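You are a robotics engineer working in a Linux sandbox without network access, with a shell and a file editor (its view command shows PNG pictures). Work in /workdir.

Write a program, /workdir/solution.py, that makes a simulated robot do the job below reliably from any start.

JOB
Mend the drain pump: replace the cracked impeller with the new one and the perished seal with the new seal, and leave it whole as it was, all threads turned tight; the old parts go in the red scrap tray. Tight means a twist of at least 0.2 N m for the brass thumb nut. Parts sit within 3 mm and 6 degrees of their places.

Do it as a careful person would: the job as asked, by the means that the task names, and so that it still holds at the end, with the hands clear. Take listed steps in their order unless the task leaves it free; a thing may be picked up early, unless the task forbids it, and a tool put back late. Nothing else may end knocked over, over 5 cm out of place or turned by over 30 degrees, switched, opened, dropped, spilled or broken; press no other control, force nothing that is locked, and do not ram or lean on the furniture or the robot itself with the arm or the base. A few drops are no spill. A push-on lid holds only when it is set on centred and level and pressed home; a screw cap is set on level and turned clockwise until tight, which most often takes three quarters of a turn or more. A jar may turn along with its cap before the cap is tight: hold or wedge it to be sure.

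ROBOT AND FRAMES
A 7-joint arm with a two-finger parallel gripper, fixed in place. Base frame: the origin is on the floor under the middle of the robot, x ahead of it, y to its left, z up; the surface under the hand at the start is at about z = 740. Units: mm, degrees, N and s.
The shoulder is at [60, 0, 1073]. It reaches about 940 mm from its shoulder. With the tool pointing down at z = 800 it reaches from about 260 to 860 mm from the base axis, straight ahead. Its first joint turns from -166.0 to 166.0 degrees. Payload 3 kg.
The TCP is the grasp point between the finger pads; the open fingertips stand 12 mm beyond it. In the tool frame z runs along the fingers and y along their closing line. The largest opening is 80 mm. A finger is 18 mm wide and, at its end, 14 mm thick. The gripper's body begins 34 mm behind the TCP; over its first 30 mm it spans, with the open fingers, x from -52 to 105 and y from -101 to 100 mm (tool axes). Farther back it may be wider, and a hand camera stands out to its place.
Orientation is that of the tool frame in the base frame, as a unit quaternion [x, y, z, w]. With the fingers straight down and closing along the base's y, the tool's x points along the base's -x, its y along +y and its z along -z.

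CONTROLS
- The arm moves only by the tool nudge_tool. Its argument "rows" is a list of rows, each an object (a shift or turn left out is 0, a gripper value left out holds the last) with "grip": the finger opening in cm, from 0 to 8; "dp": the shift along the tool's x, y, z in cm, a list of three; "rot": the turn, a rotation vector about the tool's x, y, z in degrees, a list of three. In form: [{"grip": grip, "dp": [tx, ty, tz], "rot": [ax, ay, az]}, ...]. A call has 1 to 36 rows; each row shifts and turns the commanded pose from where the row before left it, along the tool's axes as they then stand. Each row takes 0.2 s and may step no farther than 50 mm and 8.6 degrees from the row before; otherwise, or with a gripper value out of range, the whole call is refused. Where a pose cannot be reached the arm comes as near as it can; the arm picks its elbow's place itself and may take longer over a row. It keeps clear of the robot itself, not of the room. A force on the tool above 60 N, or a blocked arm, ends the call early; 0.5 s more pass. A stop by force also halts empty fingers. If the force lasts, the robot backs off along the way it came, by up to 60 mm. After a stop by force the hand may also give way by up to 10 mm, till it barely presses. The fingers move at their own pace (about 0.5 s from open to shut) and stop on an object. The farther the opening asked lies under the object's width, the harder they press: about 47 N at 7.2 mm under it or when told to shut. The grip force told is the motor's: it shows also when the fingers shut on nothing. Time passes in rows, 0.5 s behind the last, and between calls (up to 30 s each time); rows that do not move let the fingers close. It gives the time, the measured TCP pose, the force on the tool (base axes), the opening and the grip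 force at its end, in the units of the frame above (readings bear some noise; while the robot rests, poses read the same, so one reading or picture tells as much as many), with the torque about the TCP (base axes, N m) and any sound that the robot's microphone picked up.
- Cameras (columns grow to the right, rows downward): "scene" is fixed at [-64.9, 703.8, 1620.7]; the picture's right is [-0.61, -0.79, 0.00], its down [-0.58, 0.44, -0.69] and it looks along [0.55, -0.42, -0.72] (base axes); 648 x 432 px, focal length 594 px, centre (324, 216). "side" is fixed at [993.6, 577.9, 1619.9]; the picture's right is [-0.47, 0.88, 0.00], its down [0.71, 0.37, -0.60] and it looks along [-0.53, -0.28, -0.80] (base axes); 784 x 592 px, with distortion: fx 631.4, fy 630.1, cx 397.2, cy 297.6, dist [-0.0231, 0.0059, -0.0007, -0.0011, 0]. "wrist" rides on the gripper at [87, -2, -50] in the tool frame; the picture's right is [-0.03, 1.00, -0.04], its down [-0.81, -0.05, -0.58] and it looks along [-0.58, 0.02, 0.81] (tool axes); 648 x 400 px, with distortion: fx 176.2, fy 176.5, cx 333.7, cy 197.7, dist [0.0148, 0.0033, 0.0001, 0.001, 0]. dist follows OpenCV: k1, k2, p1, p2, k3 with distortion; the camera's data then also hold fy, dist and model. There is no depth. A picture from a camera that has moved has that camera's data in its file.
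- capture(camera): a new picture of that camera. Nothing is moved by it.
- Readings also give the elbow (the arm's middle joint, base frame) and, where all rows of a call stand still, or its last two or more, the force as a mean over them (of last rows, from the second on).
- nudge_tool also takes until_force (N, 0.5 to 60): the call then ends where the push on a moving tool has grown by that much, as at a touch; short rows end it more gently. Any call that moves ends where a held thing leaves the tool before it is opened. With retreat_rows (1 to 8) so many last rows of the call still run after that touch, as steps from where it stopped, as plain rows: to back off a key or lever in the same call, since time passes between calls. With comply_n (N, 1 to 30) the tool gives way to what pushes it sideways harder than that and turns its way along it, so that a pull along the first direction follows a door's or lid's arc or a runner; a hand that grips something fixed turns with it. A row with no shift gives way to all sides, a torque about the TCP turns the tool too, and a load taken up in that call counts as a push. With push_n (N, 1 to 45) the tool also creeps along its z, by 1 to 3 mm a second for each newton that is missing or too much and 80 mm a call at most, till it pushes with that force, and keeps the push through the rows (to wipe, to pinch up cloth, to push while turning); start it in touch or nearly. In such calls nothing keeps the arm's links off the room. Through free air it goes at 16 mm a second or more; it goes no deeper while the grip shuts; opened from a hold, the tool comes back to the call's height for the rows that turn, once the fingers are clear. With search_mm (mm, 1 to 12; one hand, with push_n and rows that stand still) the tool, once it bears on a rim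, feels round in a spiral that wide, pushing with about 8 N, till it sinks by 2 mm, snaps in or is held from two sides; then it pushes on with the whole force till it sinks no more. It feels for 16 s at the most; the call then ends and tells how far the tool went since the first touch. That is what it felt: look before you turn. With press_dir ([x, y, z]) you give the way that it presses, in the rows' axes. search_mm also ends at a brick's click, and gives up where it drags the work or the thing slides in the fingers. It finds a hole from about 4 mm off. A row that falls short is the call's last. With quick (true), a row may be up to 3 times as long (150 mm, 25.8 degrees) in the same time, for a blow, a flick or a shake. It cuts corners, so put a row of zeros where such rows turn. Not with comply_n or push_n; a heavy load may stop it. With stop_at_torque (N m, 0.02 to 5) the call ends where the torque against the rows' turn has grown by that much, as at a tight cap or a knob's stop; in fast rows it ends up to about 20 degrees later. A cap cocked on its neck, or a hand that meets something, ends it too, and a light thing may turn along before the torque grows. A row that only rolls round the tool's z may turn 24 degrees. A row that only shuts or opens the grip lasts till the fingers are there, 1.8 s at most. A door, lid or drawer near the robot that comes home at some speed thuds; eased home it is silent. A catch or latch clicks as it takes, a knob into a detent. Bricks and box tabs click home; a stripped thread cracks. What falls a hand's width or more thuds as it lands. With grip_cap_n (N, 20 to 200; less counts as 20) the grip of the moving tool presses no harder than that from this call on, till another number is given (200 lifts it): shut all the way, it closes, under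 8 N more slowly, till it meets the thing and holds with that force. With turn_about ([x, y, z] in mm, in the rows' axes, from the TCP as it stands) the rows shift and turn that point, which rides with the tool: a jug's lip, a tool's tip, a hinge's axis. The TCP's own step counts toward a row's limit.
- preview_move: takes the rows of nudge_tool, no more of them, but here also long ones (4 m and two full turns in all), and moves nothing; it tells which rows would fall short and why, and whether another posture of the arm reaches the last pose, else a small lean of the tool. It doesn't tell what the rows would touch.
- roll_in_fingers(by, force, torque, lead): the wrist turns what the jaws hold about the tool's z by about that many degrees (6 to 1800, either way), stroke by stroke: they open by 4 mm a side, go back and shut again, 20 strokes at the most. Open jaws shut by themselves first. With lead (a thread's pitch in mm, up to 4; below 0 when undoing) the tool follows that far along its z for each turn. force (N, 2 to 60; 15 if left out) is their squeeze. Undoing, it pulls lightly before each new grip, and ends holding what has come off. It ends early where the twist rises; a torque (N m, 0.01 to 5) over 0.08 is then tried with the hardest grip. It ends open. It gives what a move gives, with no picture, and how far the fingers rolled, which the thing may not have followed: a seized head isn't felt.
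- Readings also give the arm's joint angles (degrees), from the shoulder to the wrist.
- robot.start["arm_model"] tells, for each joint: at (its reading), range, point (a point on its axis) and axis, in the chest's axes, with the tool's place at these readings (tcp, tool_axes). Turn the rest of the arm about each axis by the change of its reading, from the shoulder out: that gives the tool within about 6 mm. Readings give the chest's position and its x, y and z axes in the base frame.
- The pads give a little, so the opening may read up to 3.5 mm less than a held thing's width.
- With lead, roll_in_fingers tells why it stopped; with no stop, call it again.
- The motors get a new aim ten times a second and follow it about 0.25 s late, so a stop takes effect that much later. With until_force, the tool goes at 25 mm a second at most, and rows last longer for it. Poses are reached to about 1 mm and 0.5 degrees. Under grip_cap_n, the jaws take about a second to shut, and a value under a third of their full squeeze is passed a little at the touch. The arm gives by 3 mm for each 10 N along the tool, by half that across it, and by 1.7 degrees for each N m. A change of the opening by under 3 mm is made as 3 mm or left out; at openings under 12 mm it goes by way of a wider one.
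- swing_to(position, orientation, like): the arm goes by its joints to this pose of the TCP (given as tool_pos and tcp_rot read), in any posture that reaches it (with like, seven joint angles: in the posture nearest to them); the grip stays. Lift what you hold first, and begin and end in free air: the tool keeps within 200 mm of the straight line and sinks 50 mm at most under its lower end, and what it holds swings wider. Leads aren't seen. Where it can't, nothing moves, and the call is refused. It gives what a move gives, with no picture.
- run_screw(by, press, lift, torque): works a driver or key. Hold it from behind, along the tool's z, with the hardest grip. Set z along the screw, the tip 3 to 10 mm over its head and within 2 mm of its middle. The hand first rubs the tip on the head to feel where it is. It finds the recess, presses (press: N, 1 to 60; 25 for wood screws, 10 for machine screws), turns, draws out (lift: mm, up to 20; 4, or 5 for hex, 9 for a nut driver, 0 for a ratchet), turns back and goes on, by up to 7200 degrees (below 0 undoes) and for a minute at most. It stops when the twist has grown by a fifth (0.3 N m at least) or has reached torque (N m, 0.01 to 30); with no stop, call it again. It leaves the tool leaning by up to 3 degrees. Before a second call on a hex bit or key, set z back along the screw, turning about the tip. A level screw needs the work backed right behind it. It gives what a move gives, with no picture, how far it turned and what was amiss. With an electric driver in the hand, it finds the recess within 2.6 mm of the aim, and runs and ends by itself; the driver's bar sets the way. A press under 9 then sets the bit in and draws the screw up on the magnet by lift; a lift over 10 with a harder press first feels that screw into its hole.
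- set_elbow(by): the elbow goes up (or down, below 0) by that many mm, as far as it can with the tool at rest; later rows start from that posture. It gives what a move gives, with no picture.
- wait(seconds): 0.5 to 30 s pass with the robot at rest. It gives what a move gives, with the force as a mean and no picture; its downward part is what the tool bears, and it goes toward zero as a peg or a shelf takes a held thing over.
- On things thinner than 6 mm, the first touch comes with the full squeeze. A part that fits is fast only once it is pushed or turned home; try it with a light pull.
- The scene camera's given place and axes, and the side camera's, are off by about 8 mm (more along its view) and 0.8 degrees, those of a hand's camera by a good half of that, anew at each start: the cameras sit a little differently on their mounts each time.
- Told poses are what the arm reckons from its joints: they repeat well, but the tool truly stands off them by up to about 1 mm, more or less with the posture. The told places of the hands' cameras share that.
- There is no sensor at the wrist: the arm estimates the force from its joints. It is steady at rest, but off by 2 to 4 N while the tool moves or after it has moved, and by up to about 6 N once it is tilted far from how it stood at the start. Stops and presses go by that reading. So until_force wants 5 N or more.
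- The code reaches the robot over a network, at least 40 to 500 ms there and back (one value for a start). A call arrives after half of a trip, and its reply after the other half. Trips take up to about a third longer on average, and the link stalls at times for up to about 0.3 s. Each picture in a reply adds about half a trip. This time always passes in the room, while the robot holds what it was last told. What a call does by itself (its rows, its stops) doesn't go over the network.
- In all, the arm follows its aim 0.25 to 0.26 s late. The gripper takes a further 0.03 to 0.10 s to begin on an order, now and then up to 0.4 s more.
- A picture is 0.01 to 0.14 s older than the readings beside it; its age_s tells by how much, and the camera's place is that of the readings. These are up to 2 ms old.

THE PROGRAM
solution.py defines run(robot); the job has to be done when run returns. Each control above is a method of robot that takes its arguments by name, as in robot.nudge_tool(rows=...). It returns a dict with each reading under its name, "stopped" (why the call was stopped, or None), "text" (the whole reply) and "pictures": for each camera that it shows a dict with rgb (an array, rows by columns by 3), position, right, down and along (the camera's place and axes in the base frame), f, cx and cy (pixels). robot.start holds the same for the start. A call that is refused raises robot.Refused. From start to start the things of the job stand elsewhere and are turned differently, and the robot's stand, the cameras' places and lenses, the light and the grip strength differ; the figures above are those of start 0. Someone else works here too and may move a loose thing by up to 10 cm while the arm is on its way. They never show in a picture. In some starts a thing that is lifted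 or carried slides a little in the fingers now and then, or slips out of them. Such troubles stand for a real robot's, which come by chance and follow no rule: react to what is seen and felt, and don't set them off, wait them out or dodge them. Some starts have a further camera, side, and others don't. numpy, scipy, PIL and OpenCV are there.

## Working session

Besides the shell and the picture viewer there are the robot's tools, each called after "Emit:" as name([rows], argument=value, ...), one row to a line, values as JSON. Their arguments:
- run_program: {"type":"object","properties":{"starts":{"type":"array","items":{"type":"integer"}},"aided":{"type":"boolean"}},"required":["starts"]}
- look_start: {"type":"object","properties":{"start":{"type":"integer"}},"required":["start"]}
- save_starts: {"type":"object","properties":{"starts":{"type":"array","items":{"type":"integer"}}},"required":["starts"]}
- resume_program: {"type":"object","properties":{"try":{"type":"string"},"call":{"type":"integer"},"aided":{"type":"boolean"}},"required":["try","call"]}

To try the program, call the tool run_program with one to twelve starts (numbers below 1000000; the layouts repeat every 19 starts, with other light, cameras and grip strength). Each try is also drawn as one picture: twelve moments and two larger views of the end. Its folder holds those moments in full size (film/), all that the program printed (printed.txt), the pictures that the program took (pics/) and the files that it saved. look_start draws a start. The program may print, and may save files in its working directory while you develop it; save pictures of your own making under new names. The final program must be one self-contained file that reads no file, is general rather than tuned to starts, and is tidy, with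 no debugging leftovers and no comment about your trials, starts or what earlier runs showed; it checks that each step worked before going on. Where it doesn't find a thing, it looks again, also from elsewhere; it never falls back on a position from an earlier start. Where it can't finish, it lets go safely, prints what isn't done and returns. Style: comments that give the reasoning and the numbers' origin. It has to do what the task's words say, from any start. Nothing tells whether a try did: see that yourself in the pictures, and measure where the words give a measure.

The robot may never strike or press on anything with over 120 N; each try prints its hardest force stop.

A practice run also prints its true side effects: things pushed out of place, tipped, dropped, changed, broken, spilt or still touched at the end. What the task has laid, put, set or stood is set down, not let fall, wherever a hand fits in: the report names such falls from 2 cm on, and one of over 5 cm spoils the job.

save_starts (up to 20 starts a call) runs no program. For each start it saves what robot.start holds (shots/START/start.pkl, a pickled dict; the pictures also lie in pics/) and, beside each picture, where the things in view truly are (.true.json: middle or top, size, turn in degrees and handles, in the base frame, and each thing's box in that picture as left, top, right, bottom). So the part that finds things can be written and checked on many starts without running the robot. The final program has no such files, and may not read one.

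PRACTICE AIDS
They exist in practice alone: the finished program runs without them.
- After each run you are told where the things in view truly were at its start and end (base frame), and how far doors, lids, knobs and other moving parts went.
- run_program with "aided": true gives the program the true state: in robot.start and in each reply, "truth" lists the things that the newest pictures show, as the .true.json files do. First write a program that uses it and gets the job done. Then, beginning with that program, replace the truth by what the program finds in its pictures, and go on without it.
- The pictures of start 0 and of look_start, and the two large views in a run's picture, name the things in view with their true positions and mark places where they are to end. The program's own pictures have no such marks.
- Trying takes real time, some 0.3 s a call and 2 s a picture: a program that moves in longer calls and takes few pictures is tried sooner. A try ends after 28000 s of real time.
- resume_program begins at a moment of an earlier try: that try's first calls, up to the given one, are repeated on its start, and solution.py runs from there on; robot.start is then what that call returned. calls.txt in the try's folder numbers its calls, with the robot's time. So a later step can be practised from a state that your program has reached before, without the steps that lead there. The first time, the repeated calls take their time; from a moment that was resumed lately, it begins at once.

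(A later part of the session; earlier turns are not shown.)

```bash
cd /workdir && cat src/60_hand.py
```

```text
# ---------------------------------------------------------------------------------------------
# Finding, fetching and carrying
# ---------------------------------------------------------------------------------------------

HIGH = TALL + 50        # TCP heights over the table at which a held part clears everything,
LOW = 175.0             # and at which it clears the pump
TWIST = (-95, 193)      # yaws, from the bearing, that leave the last joint some 20 degrees to spare
# How far the numbers of a pose may be off: for a thing first found, known to stand there, or fallen on the pump.
FOUND = np.array([6, 6, 5, 8, 0, 0, 0.0])
STANDING = np.array([4, 4, 0, 4, 0, 0, 0.0])
FALLEN = np.array([5, 5, 6, 6, 8, 8, 0.0])


class Worker:
    def __init__(self, robot):
        self.robot, self.arm = robot, Arm(robot)
        self.mount = np.zeros(6)
        self.table = TABLE_GUESS
        self.pump, self.pump_shape = None, PUMP
        self.bench = self.tray = self.board = self.held = None
        self.parts, self.unsure = [], []

    # --- moving

    def move(self, make_rows, free=True):
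        """Runs a move to its end. The robot also stops for a seal that merely sags, so it then looks and goes on."""
        for _ in range(4):
            stop = self.arm.send(make_rows(), free)
            if not stop:
                return
            if "left the tool" in stop:
                self.check_hold()
            elif "fell short" in stop:
                self.arm.raise_elbow()
            else:
                break
        raise Blocked(f"the arm stopped: {stop}")

    def path(self, place, count):
        """Points on the way to a place, on an arc round the shoulder so as to stay within reach."""
        ends = [(apart(p, SHOULDER), bearing(p), p[2]) for p in (self.arm.aim, place)]
        return np.array([at(SHOULDER, z) + reach * heading(way) for reach, way, z in np.linspace(*ends, count + 1)])

    def rows_gliding(self, place, yaw, lean=0 * UP, step=40.0):
        arm = self.arm
        length = np.linalg.norm(np.diff(self.path(place, 10), axis=0), axis=1).max() * 10
        count, rows = int(np.ceil(max(length / step, 1))), []
        # A roll on the spot is three times as fast. It is done where a part that slips can't fall on the pump.
        roll = np.sign(arm.yaw - yaw) * max(abs(yaw - arm.yaw) - 8 * count + 1, 0)
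        roll *= abs(roll) > 16 and not (arm.lean.any() or lean_of(tool_axes(place, yaw, lean)).any())
        roll_last = roll and self.held and apart(place, self.pump) > apart(arm.aim, self.pump)
        if roll and not roll_last:
            rows += arm.rows_rolling(roll)
        start, end = np.r_[arm.yaw, arm.lean], np.r_[yaw + (roll if roll_last else 0), lean]
        count = max(count, int(np.ceil(np.linalg.norm(end - start) / 8)))
        for point, angles in zip(self.path(place, count)[1:], np.linspace(start, end, count + 1)[1:]):
            rows += arm.rows_to(point, tool_axes(point, angles[0], angles[1:]), 48)
        return rows + (arm.rows_rolling(roll) if roll_last else [])

    def glide(self, place, yaw=None, lean=0 * UP, step=40.0):
        yaw = self.arm.yaw if yaw is None else yaw
        self.move(lambda: self.rows_gliding(place, yaw, lean, step))

    def rise(self, by, step=40.0):
        self.glide(self.arm.aim + by * UP, step=step)

    def ease_arm(self):
        arm, way = self.arm, bearing(self.arm.aim)
        if arm.wound_up:
            # By the arm's model the upper arm stands upright with the TCP here, which is above everything.
            place = at(SHOULDER, 1128) + 560 * heading(way)
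            self.glide(at(arm.aim, place[2]))
            self.glide(place, way)
            with suppress(self.robot.Refused):      # wound up, the arm still gets nearly everywhere
                arm.unwind()
        arm.raise_elbow()

    def passing_height(self, place):
        """On a way that leads straight to or from the pump, a nut only has to clear its stud, and not the spout."""
        if self.held and self.held.shape is NUT:
            first, *between, last = (apart(point, self.pump) / self.pump[SIZE] for point in self.path(place, 16))
            if min(between) > min(first, last) > 0.9 * STUD:
                return STUD_TOP * self.pump[SIZE] + self.held.grip + 12
        return LOW

    def travel(self, place, yaw, lean=0 * UP):
        """Up, across and down. It stays low, where a part that slips falls least, unless something tall is near."""
        arm, bench = self.arm, self.bench
        if not self.held:
            self.ease_arm()
        yaws = np.linspace(arm.yaw, yaw, 2 + int(abs(yaw - arm.yaw) / 15))
        near_tall = not bench or any(bench.clearances(at(point, self.table + LOW), yaws).min() < 22
                                     for point in self.path(place, 12))
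        z = max(self.table + (HIGH if near_tall else self.passing_height(place)), place[2], arm.aim[2])
        tight = bench and bench.clearances(place, [yaw])[0] < 5

        def rows():
            rows, pause = [], [{}] * (1 + near_tall)    # the arm lags, and would cut the corners
            if apart(place, arm.aim) > 8 or abs(yaw - arm.yaw) > 10:
                if z > arm.aim[2] + 3:
                    rows += self.rows_gliding(at(arm.aim, z), arm.yaw) + pause
                rows += self.rows_gliding(at(place, z), yaw, lean) + pause
            return rows + self.rows_gliding(at(place, arm.aim[2]) if tight else place, yaw, lean)

        self.move(rows)
        if tight and self.feel_down(place[2]):
            raise Blocked("something is in the hand's way")

    def settle(self, place, axes, allowed=0.25):
        """The arm ends a move some 0.5 mm off and drops smaller shifts: go off and back until it reads right."""
        arm = self.arm
        self.move(lambda: arm.rows_to(place, axes, 12))
        for more in (0, 0, 0.05, 0.05, 0.15, 0.25, 0.35):
            if apart(arm.tcp, place) <= allowed + more:
                return
            self.move(lambda: arm.rows_to(place + (1.5, 1.5, 0)) + arm.rows_to(place, axes) + [{}])

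    def feel_down(self, z, expected=None, force=6.0):
        """Lowers the tool to z and tells whether it touched on the way. A touch above `expected` is tried twice."""
        arm = self.arm
        for _ in range(5):
            before = arm.tcp[2]
            stop = arm.send(arm.rows_to_height(z, 2.5), free=False, until_force=force)
            if not stop:
                return False
            if "left the tool" in stop:
                self.check_hold()
            elif arm.tcp[2] < (z if expected is None else expected) + 1.5 or arm.tcp[2] > before - 1:
                break
        return True

    def best_yaw(self, place, along=None, spare=0, period=180, part=None):
        """The yaw, free or `along` a line, with most room to turn by `spare`, or for the fingers round a lying part.

        Among good ones it takes the nearest, or the one with which the part was set down.
        """
        arm, bench = self.arm, self.bench
        first, last = bearing(place) + np.add(TWIST, np.multiply((1, -1), max(spare, 25 * arm.wound_up)))
        yaws = np.arange(first, last, 5) if along is None else np.arange(first + (along - first) % period, last, period)
        liked = arm.yaw if self.held else (arm.yaw - bearing(arm.aim) + 20) / 2 + bearing(place)
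        gaps = np.min([bench.clearances(place, yaws + share * spare) for share in (-1, -0.5, 0, 0.5, 1)], 0)
        gaps = np.minimum(gaps, 30)
        if part:
            liked = liked if part.yaw is None else part.yaw
            fingers = [[place + (part.open / 2 + 7) * heading(yaw + side) for side in (-90, 90)] for yaw in yaws]
            room = bench.room(max(place[2] - TIP - self.table, 1), self.lying(part))
            gaps += 2 * np.clip(bench.plan.read(room, fingers).min(1), 0, 16)
        return yaws[np.argmax(gaps - 0.05 * abs(yaws - liked))]

    # --- looking

    def look(self):
        arm = self.arm
        return View(self.robot.capture(camera="wrist")["pictures"]["wrist"], arm.tcp, arm.axes, arm.opening, self.mount)

    def look_from_above(self, place):
        """Leaning back by 28 degrees points the camera nearly straight down; the place shows just above the fingers."""
        way, reach = bearing(place), np.interp(apart(place, SHOULDER), (380, 560, 900), (470, 645, 770))
        self.travel(at(SHOULDER, self.table + HIGH) + reach * heading(way), way, -28 * heading(way))
        if self.arm.opening < 78:
            self.arm.jaws(80)
        return self.look()

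    def on_pump(self, x, z):
        return placed((x, 0, z), self.pump)

    def seat_of(self, part):
        return pose_of(self.on_pump(part.stud, part.seat), self.pump[YAW], self.pump[SIZE])

    def lying(self, but=None):
        return [part for part in self.parts if part.pose is not None and part is not but]

    def find_pump(self, views):
        """The pump's likeliest pose in views from above, or None."""
        size = 0.97 if self.pump is None else self.pump[SIZE]
        doubt = (10, 10, 8, 5, 0, 0, 0.04) if self.pump is None else STANDING * 2
        poses = self.pump_shape.search(views, Plan([view.tcp for view in views], 330, 4), self.table, size, 4)
        poses = [self.pump_shape.fit(views, pose, doubt, slide=8) for pose in poses]
        scores = [self.pump_shape.likeness(views, pose) for pose in poses]
        # The pump scores about 0.4; the board or the tray, taken for its base, about 0.2.
        return poses[np.argmax(scores)] if max(scores, default=0) > 0.27 else None

    def follow_pump(self):
        """Looks at the pump from close by, as it stands free and work on it shifts it a little."""
        for _ in range(3):
            view = self.look()
            pose = self.pump_shape.fit([view], self.pump, STANDING, slide=6)
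            if self.pump_shape.likeness([view], pose) > 0.22:
                self.pump = pose
                return view
            back, yaw = local(self.arm.aim, self.pump), self.arm.yaw
            self.glide(at(self.arm.aim, self.table + HIGH))
            pose = self.find_pump([self.look()])
            if pose is not None:
                pose[YAW] = self.pump[YAW] + wrap(pose[YAW] - self.pump[YAW], 180)
                self.pump = pose
                self.travel(placed(back, pose), yaw)
        raise Failed("the pump can't be made out")

    def find_part(self, part, views, plan, z, ruled_out=()):
        """The part's likeliest pose at about that height, or None."""
        best, on_pump = None, z > self.table + 50
        best_score = part.least * (0.4 if part.shape is NUT else 1)     # anything of brass is worth a closer look
        others = [self.seat_of(other) if other.pose is None else other.pose for other in self.parts
                  if other is not part and (other.pose is not None or other.shape is NUT)]
        for pose in part.shape.search(views, plan, z, self.pump[SIZE], 8):
            pose = part.shape.fit(views, pose, FALLEN if on_pump else FOUND, slide=2)
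            if apart(pose, SHOULDER) > 920 or any(np.linalg.norm((pose - p)[:3]) < 15 for p in [*others, *ruled_out]):
                continue
            score = part.shape.likeness(views, pose)
            if self.bench:              # labels, lids and floor tiles have round marks too
                unfit = (self.bench.heights == TALL) | ~self.bench.top
                score -= 0.2 * self.bench.plan.read(unfit, circle_round(pose[:3], [part.radius + 15])).mean()
                if part.pose is not None:       # one not seen before is itself on the map, as an unknown thing
                    score -= self.bench.plan.read(unfit, circle_round(pose[:3], [part.radius / 2])).mean()
            if score > best_score and (on_pump or apart(pose, self.pump) > 45):
                best, best_score = pose, score
        return best

    def pump_patch(self, length=180, width=130):
        return Patch(self.pump[:2], length * self.pump[SIZE], width * self.pump[SIZE], self.pump[YAW], 1)

    def is_on_base(self, pose):
        return pose[2] < self.table + 50 and inside(self.pump_patch(), *pose[:2], 10)

    def stands(self):
        """The flat things on the table, each with the heights of its floor and of its top."""
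        stands = (self.tray, TRAY_FLOOR, TRAY_RIM), (self.board, BOARD_TOP, RAIL_TOP), (self.pump_patch(), BASE, BASE)
        return [stand for stand in stands if stand[0]]

    def map_bench(self, views):
        places = [self.pump, self.tray.middle] + [part.pose for part in self.lying()]
        bench = self.bench = Bench(views, places, self.table, self.pump_shape, self.pump)
        x, y, size = bench.plan.x, bench.plan.y, self.pump[SIZE]
        for patch, _, top in self.stands():
            bench.name(inside(patch, x, y, 3), inside(patch, x, y, 22), top)
        # The pump from above: motor and coils, the outlet (on either side), the housing, and the ears.
        near = bench.plan.distance(self.pump) < 120
        for length, width, top in ((*MOTOR, 50), (24, 124, 72), (66, 66, SPOUT_TOP), (142, 32, SPOUT_TOP)):
            bench.name(inside(self.pump_patch(length, width), x, y, 3), near, top * size)
        for part in self.lying():
            near = bench.plan.distance(part.pose) < part.radius + 18
            bench.name(near, near, 0)
        bench.drop_specks()

    def bare_room(self, but=None):
        """For each cell of the bench, how far it is to anything but bare table."""
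        bare = self.bench.plan.step * ndimage.distance_transform_edt(self.bench.bare & self.bench.top)
        return np.minimum(bare, self.bench.room(1, self.lying(but)))

    def find_stray(self, part, views):
        """The place with the most edges on what was bare table, for a part that doesn't lie as it should."""
        points = self.bench.plan.points(self.table)
        edges = sum(sample(blur(np.maximum(view.slope - 3 * view.grain, 0) * view.clear, 5),
                           view.project(points + 12 * UP)) for view in views)
        edges *= (self.bare_room(part) > 30) & (self.bench.room(LOW) > 80) & (self.bench.plan.distance(part.pose) < 200)
        return pose_of(points[np.unravel_index(edges.argmax(), edges.shape)], 0, self.pump[SIZE])

    def guesses(self, part):
        """Where a part may lie: as last known, then wherever views from more and more sides show something like it."""
        last, views, tried = part.pose, [], []
        if not self.is_on_base(last):
            yield last
        for side, spread, margin in ((90, 90, 200), (0, 150, 300), (90, 280, 500)):
            views += [self.look_from_above(last[:3] + way * spread * heading(bearing(last) + side)) for way in (1, -1)]
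            levels = [(Plan([last], margin, 2), self.table + 4)] * 2
            if apart(last, self.pump) < 100:
                levels += [(Plan([self.pump], 70, 2), self.on_pump(0, part.seat + up)[2]) for up in (4, 18)]
            for plan, z in levels:
                pose = self.find_part(part, views, plan, z, tried)
                if pose is not None:
                    pose[YAW] = last[YAW] + wrap(pose[YAW] - last[YAW], part.shape.period or 360)
                    tried.append(pose)
                    yield pose
            if part.shape in TUMBLES:
                yield self.find_stray(part, views)

    def spot(self, part, pose, views):
        """The part's pose by views from close by, if it lies about there; else None."""
        middle = placed(12 * UP, pose)
        upright, doubt = pose_of(middle - 12 * pose[SIZE] * UP, pose[YAW], pose[SIZE]), FALLEN
        if pose[2] < self.table + 50:
            doubt = STANDING + (0, 0, 2 * part.ring, 0, 0, 0, 0)        # a seal may lie across a rail;
            if not part.ring:                                           # else the floor is known better than seen
                floors = [floor for patch, floor, _ in self.stands() if inside(patch, *middle[:2], 0)]
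                upright[2] = self.table + max(floors, default=0)
        fits = [part.shape.fit(views, upright, doubt, slide=10)]
        # The pump's top is full of round edges: only a nut, which has its colour too, is told there in any pose.
        among_rings = doubt is FALLEN and part.shape is IMPELLER
        if part.shape is NUT or (part.shape.likeness(views, fits[0]) < 1.5 * part.least and not among_rings):
            doubt = (6, 6, doubt[2], 8, 12, 12, 0)
            fits += [part.shape.fit(views, tumbled, doubt, slide=14) for tumbled in part.tumbled_poses(upright)]
        # The best of many tumbled poses scores a little high. A nut on its head scores low, its collar being faint.
        scores = [part.shape.likeness(views, fit) - 0.03 * is_tumbled(fit) + 0.08 * is_on_head(fit) for fit in fits]
        least = part.least + 0.08 * among_rings - 0.06 * (len(views) > 1)       # later views only have to agree
        return fits[np.argmax(scores)] if max(scores) > least else None

    def seek(self, part):
        """Finds a loose part, and leaves the open hand over it, turned for the grip."""
        arm = self.arm
        for pose in self.guesses(part):
            views = []
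            while pose is not None:
                grip, line = part.grip_place(pose, arm.yaw), self.grip_line(part, pose)
                ready = apart(grip, arm.aim) < 12 + part.side and (line is None or abs(wrap(line - arm.yaw, 180)) < 8)
                if len(views) > 2 or (ready and len(views) > is_tumbled(pose)):
                    part.pose = pose
                    return
                over, yaw = at(pose if part.side else grip, grip[2] + 38), self.best_yaw(grip, line, part=part)
                if self.is_on_base(pose):       # over the pump's top, looking in under its ears
                    over[2] = self.table + STUD_TOP + 25
                    yaw = bearing(over) + np.clip(wrap(angle_of(self.pump - pose) - bearing(over) - 45) + 45, *TWIST)
                try:
                    self.travel(over, yaw)
                except Blocked:
                    break
                arm.jaws(max(part.open, 50))
                views.append(self.look())
                pose = self.spot(part, pose, views)
        raise Failed(f"the {part.name} can't be found or reached")

    # --- holding

    def jaws_on(self, part):
        return max(part.width - 4.5, part.shut + 1) < self.arm.opening < part.width + (2 if part.ring else 4)

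    def take_hold(self, part, pose):
        """Shuts the fingers on the part standing at that pose; tells whether they met it."""
        arm = self.arm
        arm.jaws(part.shut)
        if not part.soft and not self.jaws_on(part):
            return False
        foot = (pose[:3] - arm.tcp) @ arm.axes
        foot[1] = -part.side            # the jaws centre what they close on
        self.held, part.pose, part.in_hand = part, None, (foot, pose[YAW] - arm.yaw)
        return True

    def held_pose(self):
        foot, yaw = self.held.in_hand
        pose = pose_of(self.arm.tcp + self.arm.axes @ foot, self.arm.yaw + yaw, self.pump[SIZE])
        pose[TILT] = np.cross(self.arm.lean, UP)[:2]
        return pose

    def see_held(self, view):
        """The held part's pose in that view, and how well it shows."""
        shape = self.held.shape
        pose = shape.fit([view], self.held_pose(), (2, 2, 3, 3, 3, 3, 0), slide=8)
        return pose, shape.likeness([view], pose)

    def check_hold(self):
        """A part that has slipped out is taken to have fallen straight down."""
        part = self.held
        if part and (self.see_held(self.look())[1] < 0.14 if part.soft else self.arm.opening < part.shut + 1):
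            pose, seat = self.held_pose(), self.seat_of(part)
            place = seat[:3] + 6 * UP if apart(pose, seat) < 15 else at(pose, self.table)
            part.pose, self.held = pose_of(place, pose[YAW], pose[SIZE]), None
            raise Lost(f"the {part.name} slipped from the fingers")

    def let_go(self):
        self.arm.jaws(self.held.open)
        self.held = None

    def grip_line(self, part, pose):
        """The line that the camera must look along for a grip on the part at that pose, if any."""
        if part.shape is COVER and not is_tumbled(pose):                        # both ears in view
            return pose[YAW] + 90
        if pose[2] > self.table + 50:                                           # fingers beside studs and spout
            return self.pump[YAW]
        if is_tumbled(pose) and not is_on_head(pose):                           # across its axis
            return angle_of(pose[TILT]) + 90
        if part.ring and self.board and inside(self.board, *pose[:2], 0):       # fingers beside the rails
            return self.board.yaw
        return None

    def pick_up(self, part):
        """Takes the part that was just spotted under the hand, unless a finger comes down on it or the jaws miss it."""
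        arm, pose = self.arm, part.pose
        grip = part.grip_place(pose, arm.yaw)
        above = at(grip, max(arm.aim[2] - 10, grip[2] + 25))
        arm.jaws(part.open)
        self.settle(above, tool_axes(above, arm.yaw), 0.5)
        if self.feel_down(grip[2], expected=grip[2] + 3):
            if arm.tcp[2] > grip[2] + 0.5 * part.depth:
                return
            self.rise(1.2)
        if self.take_hold(part, pose):
            self.rise(25, step=6)
            self.check_hold()
        else:
            arm.jaws(part.open)

    def draw_out(self, part):
        """Draws a part off the pump's base. Only a hand that slides in under the ears, leaning, gets at it there."""
        arm, pose = self.arm, part.pose
        pads = pose[:3] + TIP * UP if part.ring else part.grip_place(pose, 0) - 7 * UP
        wide = 2 * part.radius + 8

        def room(yaw):
            way, across = heading(yaw), heading(yaw + 90)
            tips = np.array([pads - 9 * way + side * (wide / 2 + out) * across for side in (-1, 1) for out in (0, 14)])
            gap = min(self.bench.clearances(pads + out * way + 5 * UP, [yaw], -45)[0] for out in (5, 45, 85))
            return (min(gap, 10) - 10 * inside(self.pump_patch(*MOTOR), tips[:, 0], tips[:, 1], 0).sum()
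                    + 8 * way @ heading(angle_of(pose - self.pump)) - 15 * (abs(yaw - (part.yaw or 1e3)) < 20))

        yaw = part.yaw = max(bearing(pads) + np.arange(*TWIST, 8), key=room)
        grip, out = pads + 5 * (heading(yaw) + UP), 80 * heading(yaw)
        arm.jaws(wide)
        self.travel(at(grip + out, self.table + LOW), yaw, -45 * heading(yaw))
        if not self.feel_down(grip[2]):
            arm.send(arm.rows_to(grip, step=4), free=False, until_force=7)
            if apart(arm.tcp, grip) < 15:       # stopped sooner, the jaws would close on the pump
                arm.jaws(part.radius * part.ring)
                if part.ring or arm.opening > 5:
                    part.pose, part.yaw = pose_of(at(pose[:3] + out, self.table), pose[YAW], pose[SIZE]), None
            arm.send(arm.rows_to_height(grip[2] + 2) + arm.rows_to(arm.aim + out, step=5), free=False, until_force=9)
            self.feel_down(max(grip[2] - BASE, self.table + 17))
            arm.jaws(wide)
            self.glide(at(grip + out, grip[2] + 5), lean=arm.lean, step=10)
        self.glide(at(arm.aim, self.table + LOW), lean=arm.lean)

    def set_down(self, place, yaw):
        """Stands the held part on the surface at that place, by touch."""
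        part = self.held
        grip = place - tool_axes(place, yaw) @ part.in_hand[0]
        self.travel(grip + 45 * UP, yaw)
        self.check_hold()
        self.glide(grip + 18 * UP, yaw, step=12)
        if not self.feel_down(grip[2] - 10, expected=grip[2] + 1):
            raise Failed(f"there is nothing to stand the {part.name} on")
        part.pose = pose_of(at(self.held_pose(), place[2]), self.held_pose()[YAW], self.pump[SIZE])
        part.yaw = yaw
        self.let_go()
        self.rise(38, step=15)

    def free_place(self, part, to_lean=False):
        """Bare table near the hand, with room for the part, the hand and the forearm, or even to lean in."""
        bench, plan = self.bench, self.bench.plan
        reach, bare, beside, tall = plan.distance(SHOULDER), self.bare_room(), bench.room(45), bench.room(LOW)

        def short(room, wanted):
            return np.maximum(wanted - room, 0)

        def farther(room, by):
            spokes = (plan.points(0)[..., :2] - SHOULDER) / np.maximum(reach, 1)[..., None]
            return plan.read(room, plan.points(0)[..., :2] + by * spokes)

        # The hand's body begins 45 mm over the table and sweeps a circle of 125 mm. The forearm lies behind it.
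        needed = (short(bare, max(part.radius + 14, 52)) + short(beside, 130)
                  + short(reach, 380) + short(590 if to_lean else 760, reach))
        if to_lean:     # the camera comes down 110 mm nearer the robot, then the hand leans out as far beyond
            needed += (short(farther(bare, -100), 50) + short(farther(bare, 60), 90)
                       + short(farther(bench.room(100), 140), 130))
        wished = 4 * short(beside, 155) + 8 * short(tall, 200) + 3 * short(farther(tall, -230), 130)
        # From its own stud's side, a nut needn't be lifted over the spout.
        wished += 150 * (local(plan.points(0), self.pump)[..., 0] * np.sign(part.stud) < STUD + 25)
        cost = 30 * needed + wished + plan.distance(self.arm.aim) + plan.distance(self.pump)
        return plan.points(self.table)[np.unravel_index(cost.argmin(), cost.shape)]

    def park(self):
        place = self.free_place(self.held)
        self.set_down(place, self.best_yaw(place + self.held.grip * UP))

    def stand_up(self, top):
        """Turns the held part, whose top points that way, towards upright; it falls the rest by itself.

        With the fingers on the table, the camera's side can lean down by 22 degrees and the other side by 48.
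        A nut on its head needs more than that to tip onto its side, so it is let go 10 mm higher.
        """
        arm, part, on_head = self.arm, self.held, top[2] < -0.9
        first, last = (-48, 22) if top @ heading(arm.yaw) > 0.3 else (22, -57 if on_head else -48)
        place = self.free_place(part, to_lean=True)
        yaw, low = bearing(place), self.table + 17      # the fingertips' corners reach 15 mm from the TCP
        self.travel(at(place, low + 30), yaw)
        self.feel_down(self.table + TIP, expected=low + 6)
        self.let_go()
        part.pose = pose_of(place, 0, self.pump[SIZE])
        for angle, z, opening in ((first, low, part.shut), (last, low + 10 * on_head, part.open)):
            self.glide(at(arm.aim, low + 42), lean=arm.lean)
            lean = angle * heading(yaw)
            self.glide(at(place - 7 * tool_axes(place, yaw, lean)[:, 2], low + 42), yaw, lean)
            self.feel_down(z)
            arm.jaws(opening)
        self.glide(at(arm.aim, low + 55), lean=arm.lean)
        self.glide(arm.aim)
```

```bash
cd /workdir; cat dev/logger.py; ls dev runs | head -150
```

```text
# ---- dev logger (not part of the final program)
import pickle as _pk, traceback as _tb, functools as _ft
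np.set_printoptions(suppress=True,precision=2,linewidth=250,legacy='1.25')
_G=dict(f=None,d=0,n=0,pic=0,t=0,truth=None,w=None)
def _log(*a):
    _G['f'].write(' '*_G['d']+' '.join(str(x) for x in a)+'\n'); _G['f'].flush()
def _fmt(x):
    if isinstance(x,Part): return x.name
    if isinstance(x,View): return 'view'
    if isinstance(x,(tuple,list)): return '('+','.join(_fmt(y) for y in x)+')' if not(len(x) and isinstance(x[0],View)) else f'{len(x)}v'
    if isinstance(x,(float,np.floating)): return f'{x:.2f}'
    if isinstance(x,np.ndarray): return str(x) if x.ndim==1 else 'M'
    if callable(x) or isinstance(x,Plan): return '.'
    return str(x)
def _wrap(cls,name,enter=True):
    f=getattr(cls,name)
    @_ft.wraps(f)
    def g(self,*a,**k):
        if isinstance(self,Worker): _G['w']=self
        if enter: _log('>',name,*map(_fmt,a))
        _G['d']+=1
        try: r=f(self,*a,**k)
        except Exception as e: _G['d']-=1; _log('!',name,repr(e)); raise
        _G['d']-=1
        if name=='likeness': _log('L',_fmt(a[0]),_fmt(a[1]),_fmt(r))
        elif r is not None and not isinstance(r,View): _log('<',name,_fmt(r))
        if name=='measure_pump': _log('PUMP',self.pump,'mount',self.mount)
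        if name=='take_hold' and r: _log('in_hand',_fmt(self.held.in_hand))
        if name in('take_stock','open_pump','scrap_old_parts','fit_impeller','fit_seal','fit_cover','close_pump'): _state(self,name)
        return r
    setattr(cls,name,g)
def _state(w,name):
    b=w.bench
    _pk.dump(dict(call=_G['n'],mount=w.mount,table=w.table,pump=w.pump,tray=tuple(w.tray),board=w.board and tuple(w.board),bench={k:v for k,v in vars(b).items() if k!='plan'},plan=vars(b.plan),poses=[p.pose for p in w.parts],marks=[p.mark for p in w.parts]),open(f'state_{name}.pkl','wb')); _log('STATE',name,'call',_G['n'])
for _n in [n for c in (Worker,Mender) for n,v in vars(c).items() if callable(v) and not n.startswith('_')]:
    if _n not in('move','path','glide','rise','look','on_pump','lying','held_pose','seat_of','lean_at','lookouts','guesses','stands','rows_gliding','bare_room','is_home','grip_line','jaws_on','travel','check_hold','let_go','see_held','name_parts','follow_pump','hover','is_on_base','pump_patch','follow_stud','gather'): _wrap(Mender,_n,_n not in('best_yaw','stroke'))
_wrap(Shape,'likeness',False)
class _Spy:
    def __init__(s,r): s.r=r; s.start=r.start; s.Refused=r.Refused; s.last=r.start
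    def __getattr__(s,name):
        def call(**k):
            r=getattr(s.r,name)(**k); _G['n']+=1
            if name=='capture':
                _G['pic']+=1; w=_G['w']
                _pk.dump(dict(rep=r,last={a:b for a,b in s.last.items() if a!='pictures'},mount=w.mount.copy(),pump=w.pump),open(f"v{_G['pic']:03d}.pkl",'wb'))
                p=s.last['tool_pos']
                _log(f"#{_G['n']} v{_G['pic']:03d}",*[f"T:{t['name'].split()[0][0]}-{t['name'].split()[-1]}{[round(x,1) for x in t['centre'][:2]+t['foot_top_z']]}y{t['yaw']:.0f}t{t.get('tilt')}".replace(' ','') for t in r.get('truth') or [] if 'foot_top_z' in t and 'centre' in t and apart(t['centre'],p)<70 and p[2]<1000])
                if w.held:
                    key=w.held.name.replace('cover','pump cover'); c=[t for t in r.get('truth') or [] if key in t['name'] and apart(t['centre'],p)<45]
                    if c:
                        t=min(c,key=lambda t:apart(t['centre'],p)); e=(np.array(t['centre'])-p)@w.arm.axes+(0,0,w.held.height/2)-w.held.in_hand[0]
                        _log('SLID' if np.linalg.norm(e)>3.2 or t.get('tilt',0)>3 else 'H',w.held.name[:7].replace(' ','-')+str(e.round().astype(int)).replace(' ',',')+f"t{t.get('tilt')}")
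            else:
                s.last=r; o={a:b for a,b in k.items() if a!='rows'}; R=Rotation.from_matrix(Rotation.from_quat(r['tcp_rot']).as_matrix()@np.diag([-1.,1,-1])).as_euler('xyz',degrees=True).round(1)
                _log(f"#{_G['n']} t{r['time']} n{len(k.get('rows',[]))}",o or '',r['tool_pos'],R,'F',r['contact_force'],'Tz',r['torque'][2],'w',r['width'],'g',r['gripper_force'],'q',r['joint angles'][2],r['joint angles'][6],('STOP '+r['stopped'][8:18]+' '+next((b for a,b in (("row's line",'touch'),('torque grew','torque'),('left the tool','LEFT'),('sank and bears','sank')) if a in r['stopped']),r['stopped'][18:120])) if r['stopped'] else '',*[f'{a}={b}' for a,b in r.items() if 'sound' in a or 'heard' in a or 'short' in a])
            return r
        return call
_run=run
def run(robot):
    _G.update(f=open('log.txt','w'),d=0,n=0,pic=0)
    try: _run(_Spy(robot))
    except Exception: _log(_tb.format_exc()); print(_tb.format_exc()[-150:])
dev:
base0.py
data.py
dims.py
drift.py
e1.py
e10.py
e2.py
e3.py
e4.py
e5.py
e6.py
e7.py
e8.py
e9.py
elbow.py
lg.sh
lib.py
logger.py
maps.py
mk.sh
mkres.py
mont.py
pp.sh
sm.py
sub.py
t1.py
t10.py
t11.py
t12.py
t13.py
t2.py
t20.py
t21.py
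t22.py
t23.py
t24.py
t25.py
t26.py
t27.py
t3.py
t4.py
t5.py
t6.py
t7.py
t8.py
t9.py
truth.py
x1.py
x2.py
x3.py

runs:
002_start0
003_start0
004_start0
005_start0
006_start0
007_start0
008_start0
009_start0
009_start1
012_start1
012_start16
012_start3
012_start6
013_start0
013_start10
013_start11
013_start12
013_start13
013_start14
013_start2
013_start4
013_start5
013_start7
013_start8
013_start9
014_start0
014_start11
014_start15
014_start17
014_start18
015_start0
016_start0
018_start1
018_start13
018_start6
018_start8
019_start1
020_start1
020_start13
020_start6
020_start8
021_start1
021_start13
021_start6
021_start8
022_start1
022_start13
022_start6
022_start8
023_start1
023_start13
023_start6
023_start8
024_start6
025_start6
026_start6
027_start13
028_start1
028_start13
028_start6
028_start8
029_start0
029_start10
029_start2
029_start3
029_start4
029_start5
029_start7
029_start9
030_start0
031_start0
032_start0
032_start11
032_start12
032_start14
032_start15
032_start16
032_start17
032_start18
033_start15
034_start15
035_start12
036_start19
036_start20
036_start21
036_start22
036_start23
036_start24
036_start25
036_start26
037_start12
038_start12
039_start12
040_start12
041_start12
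042_start27
042_start28
```

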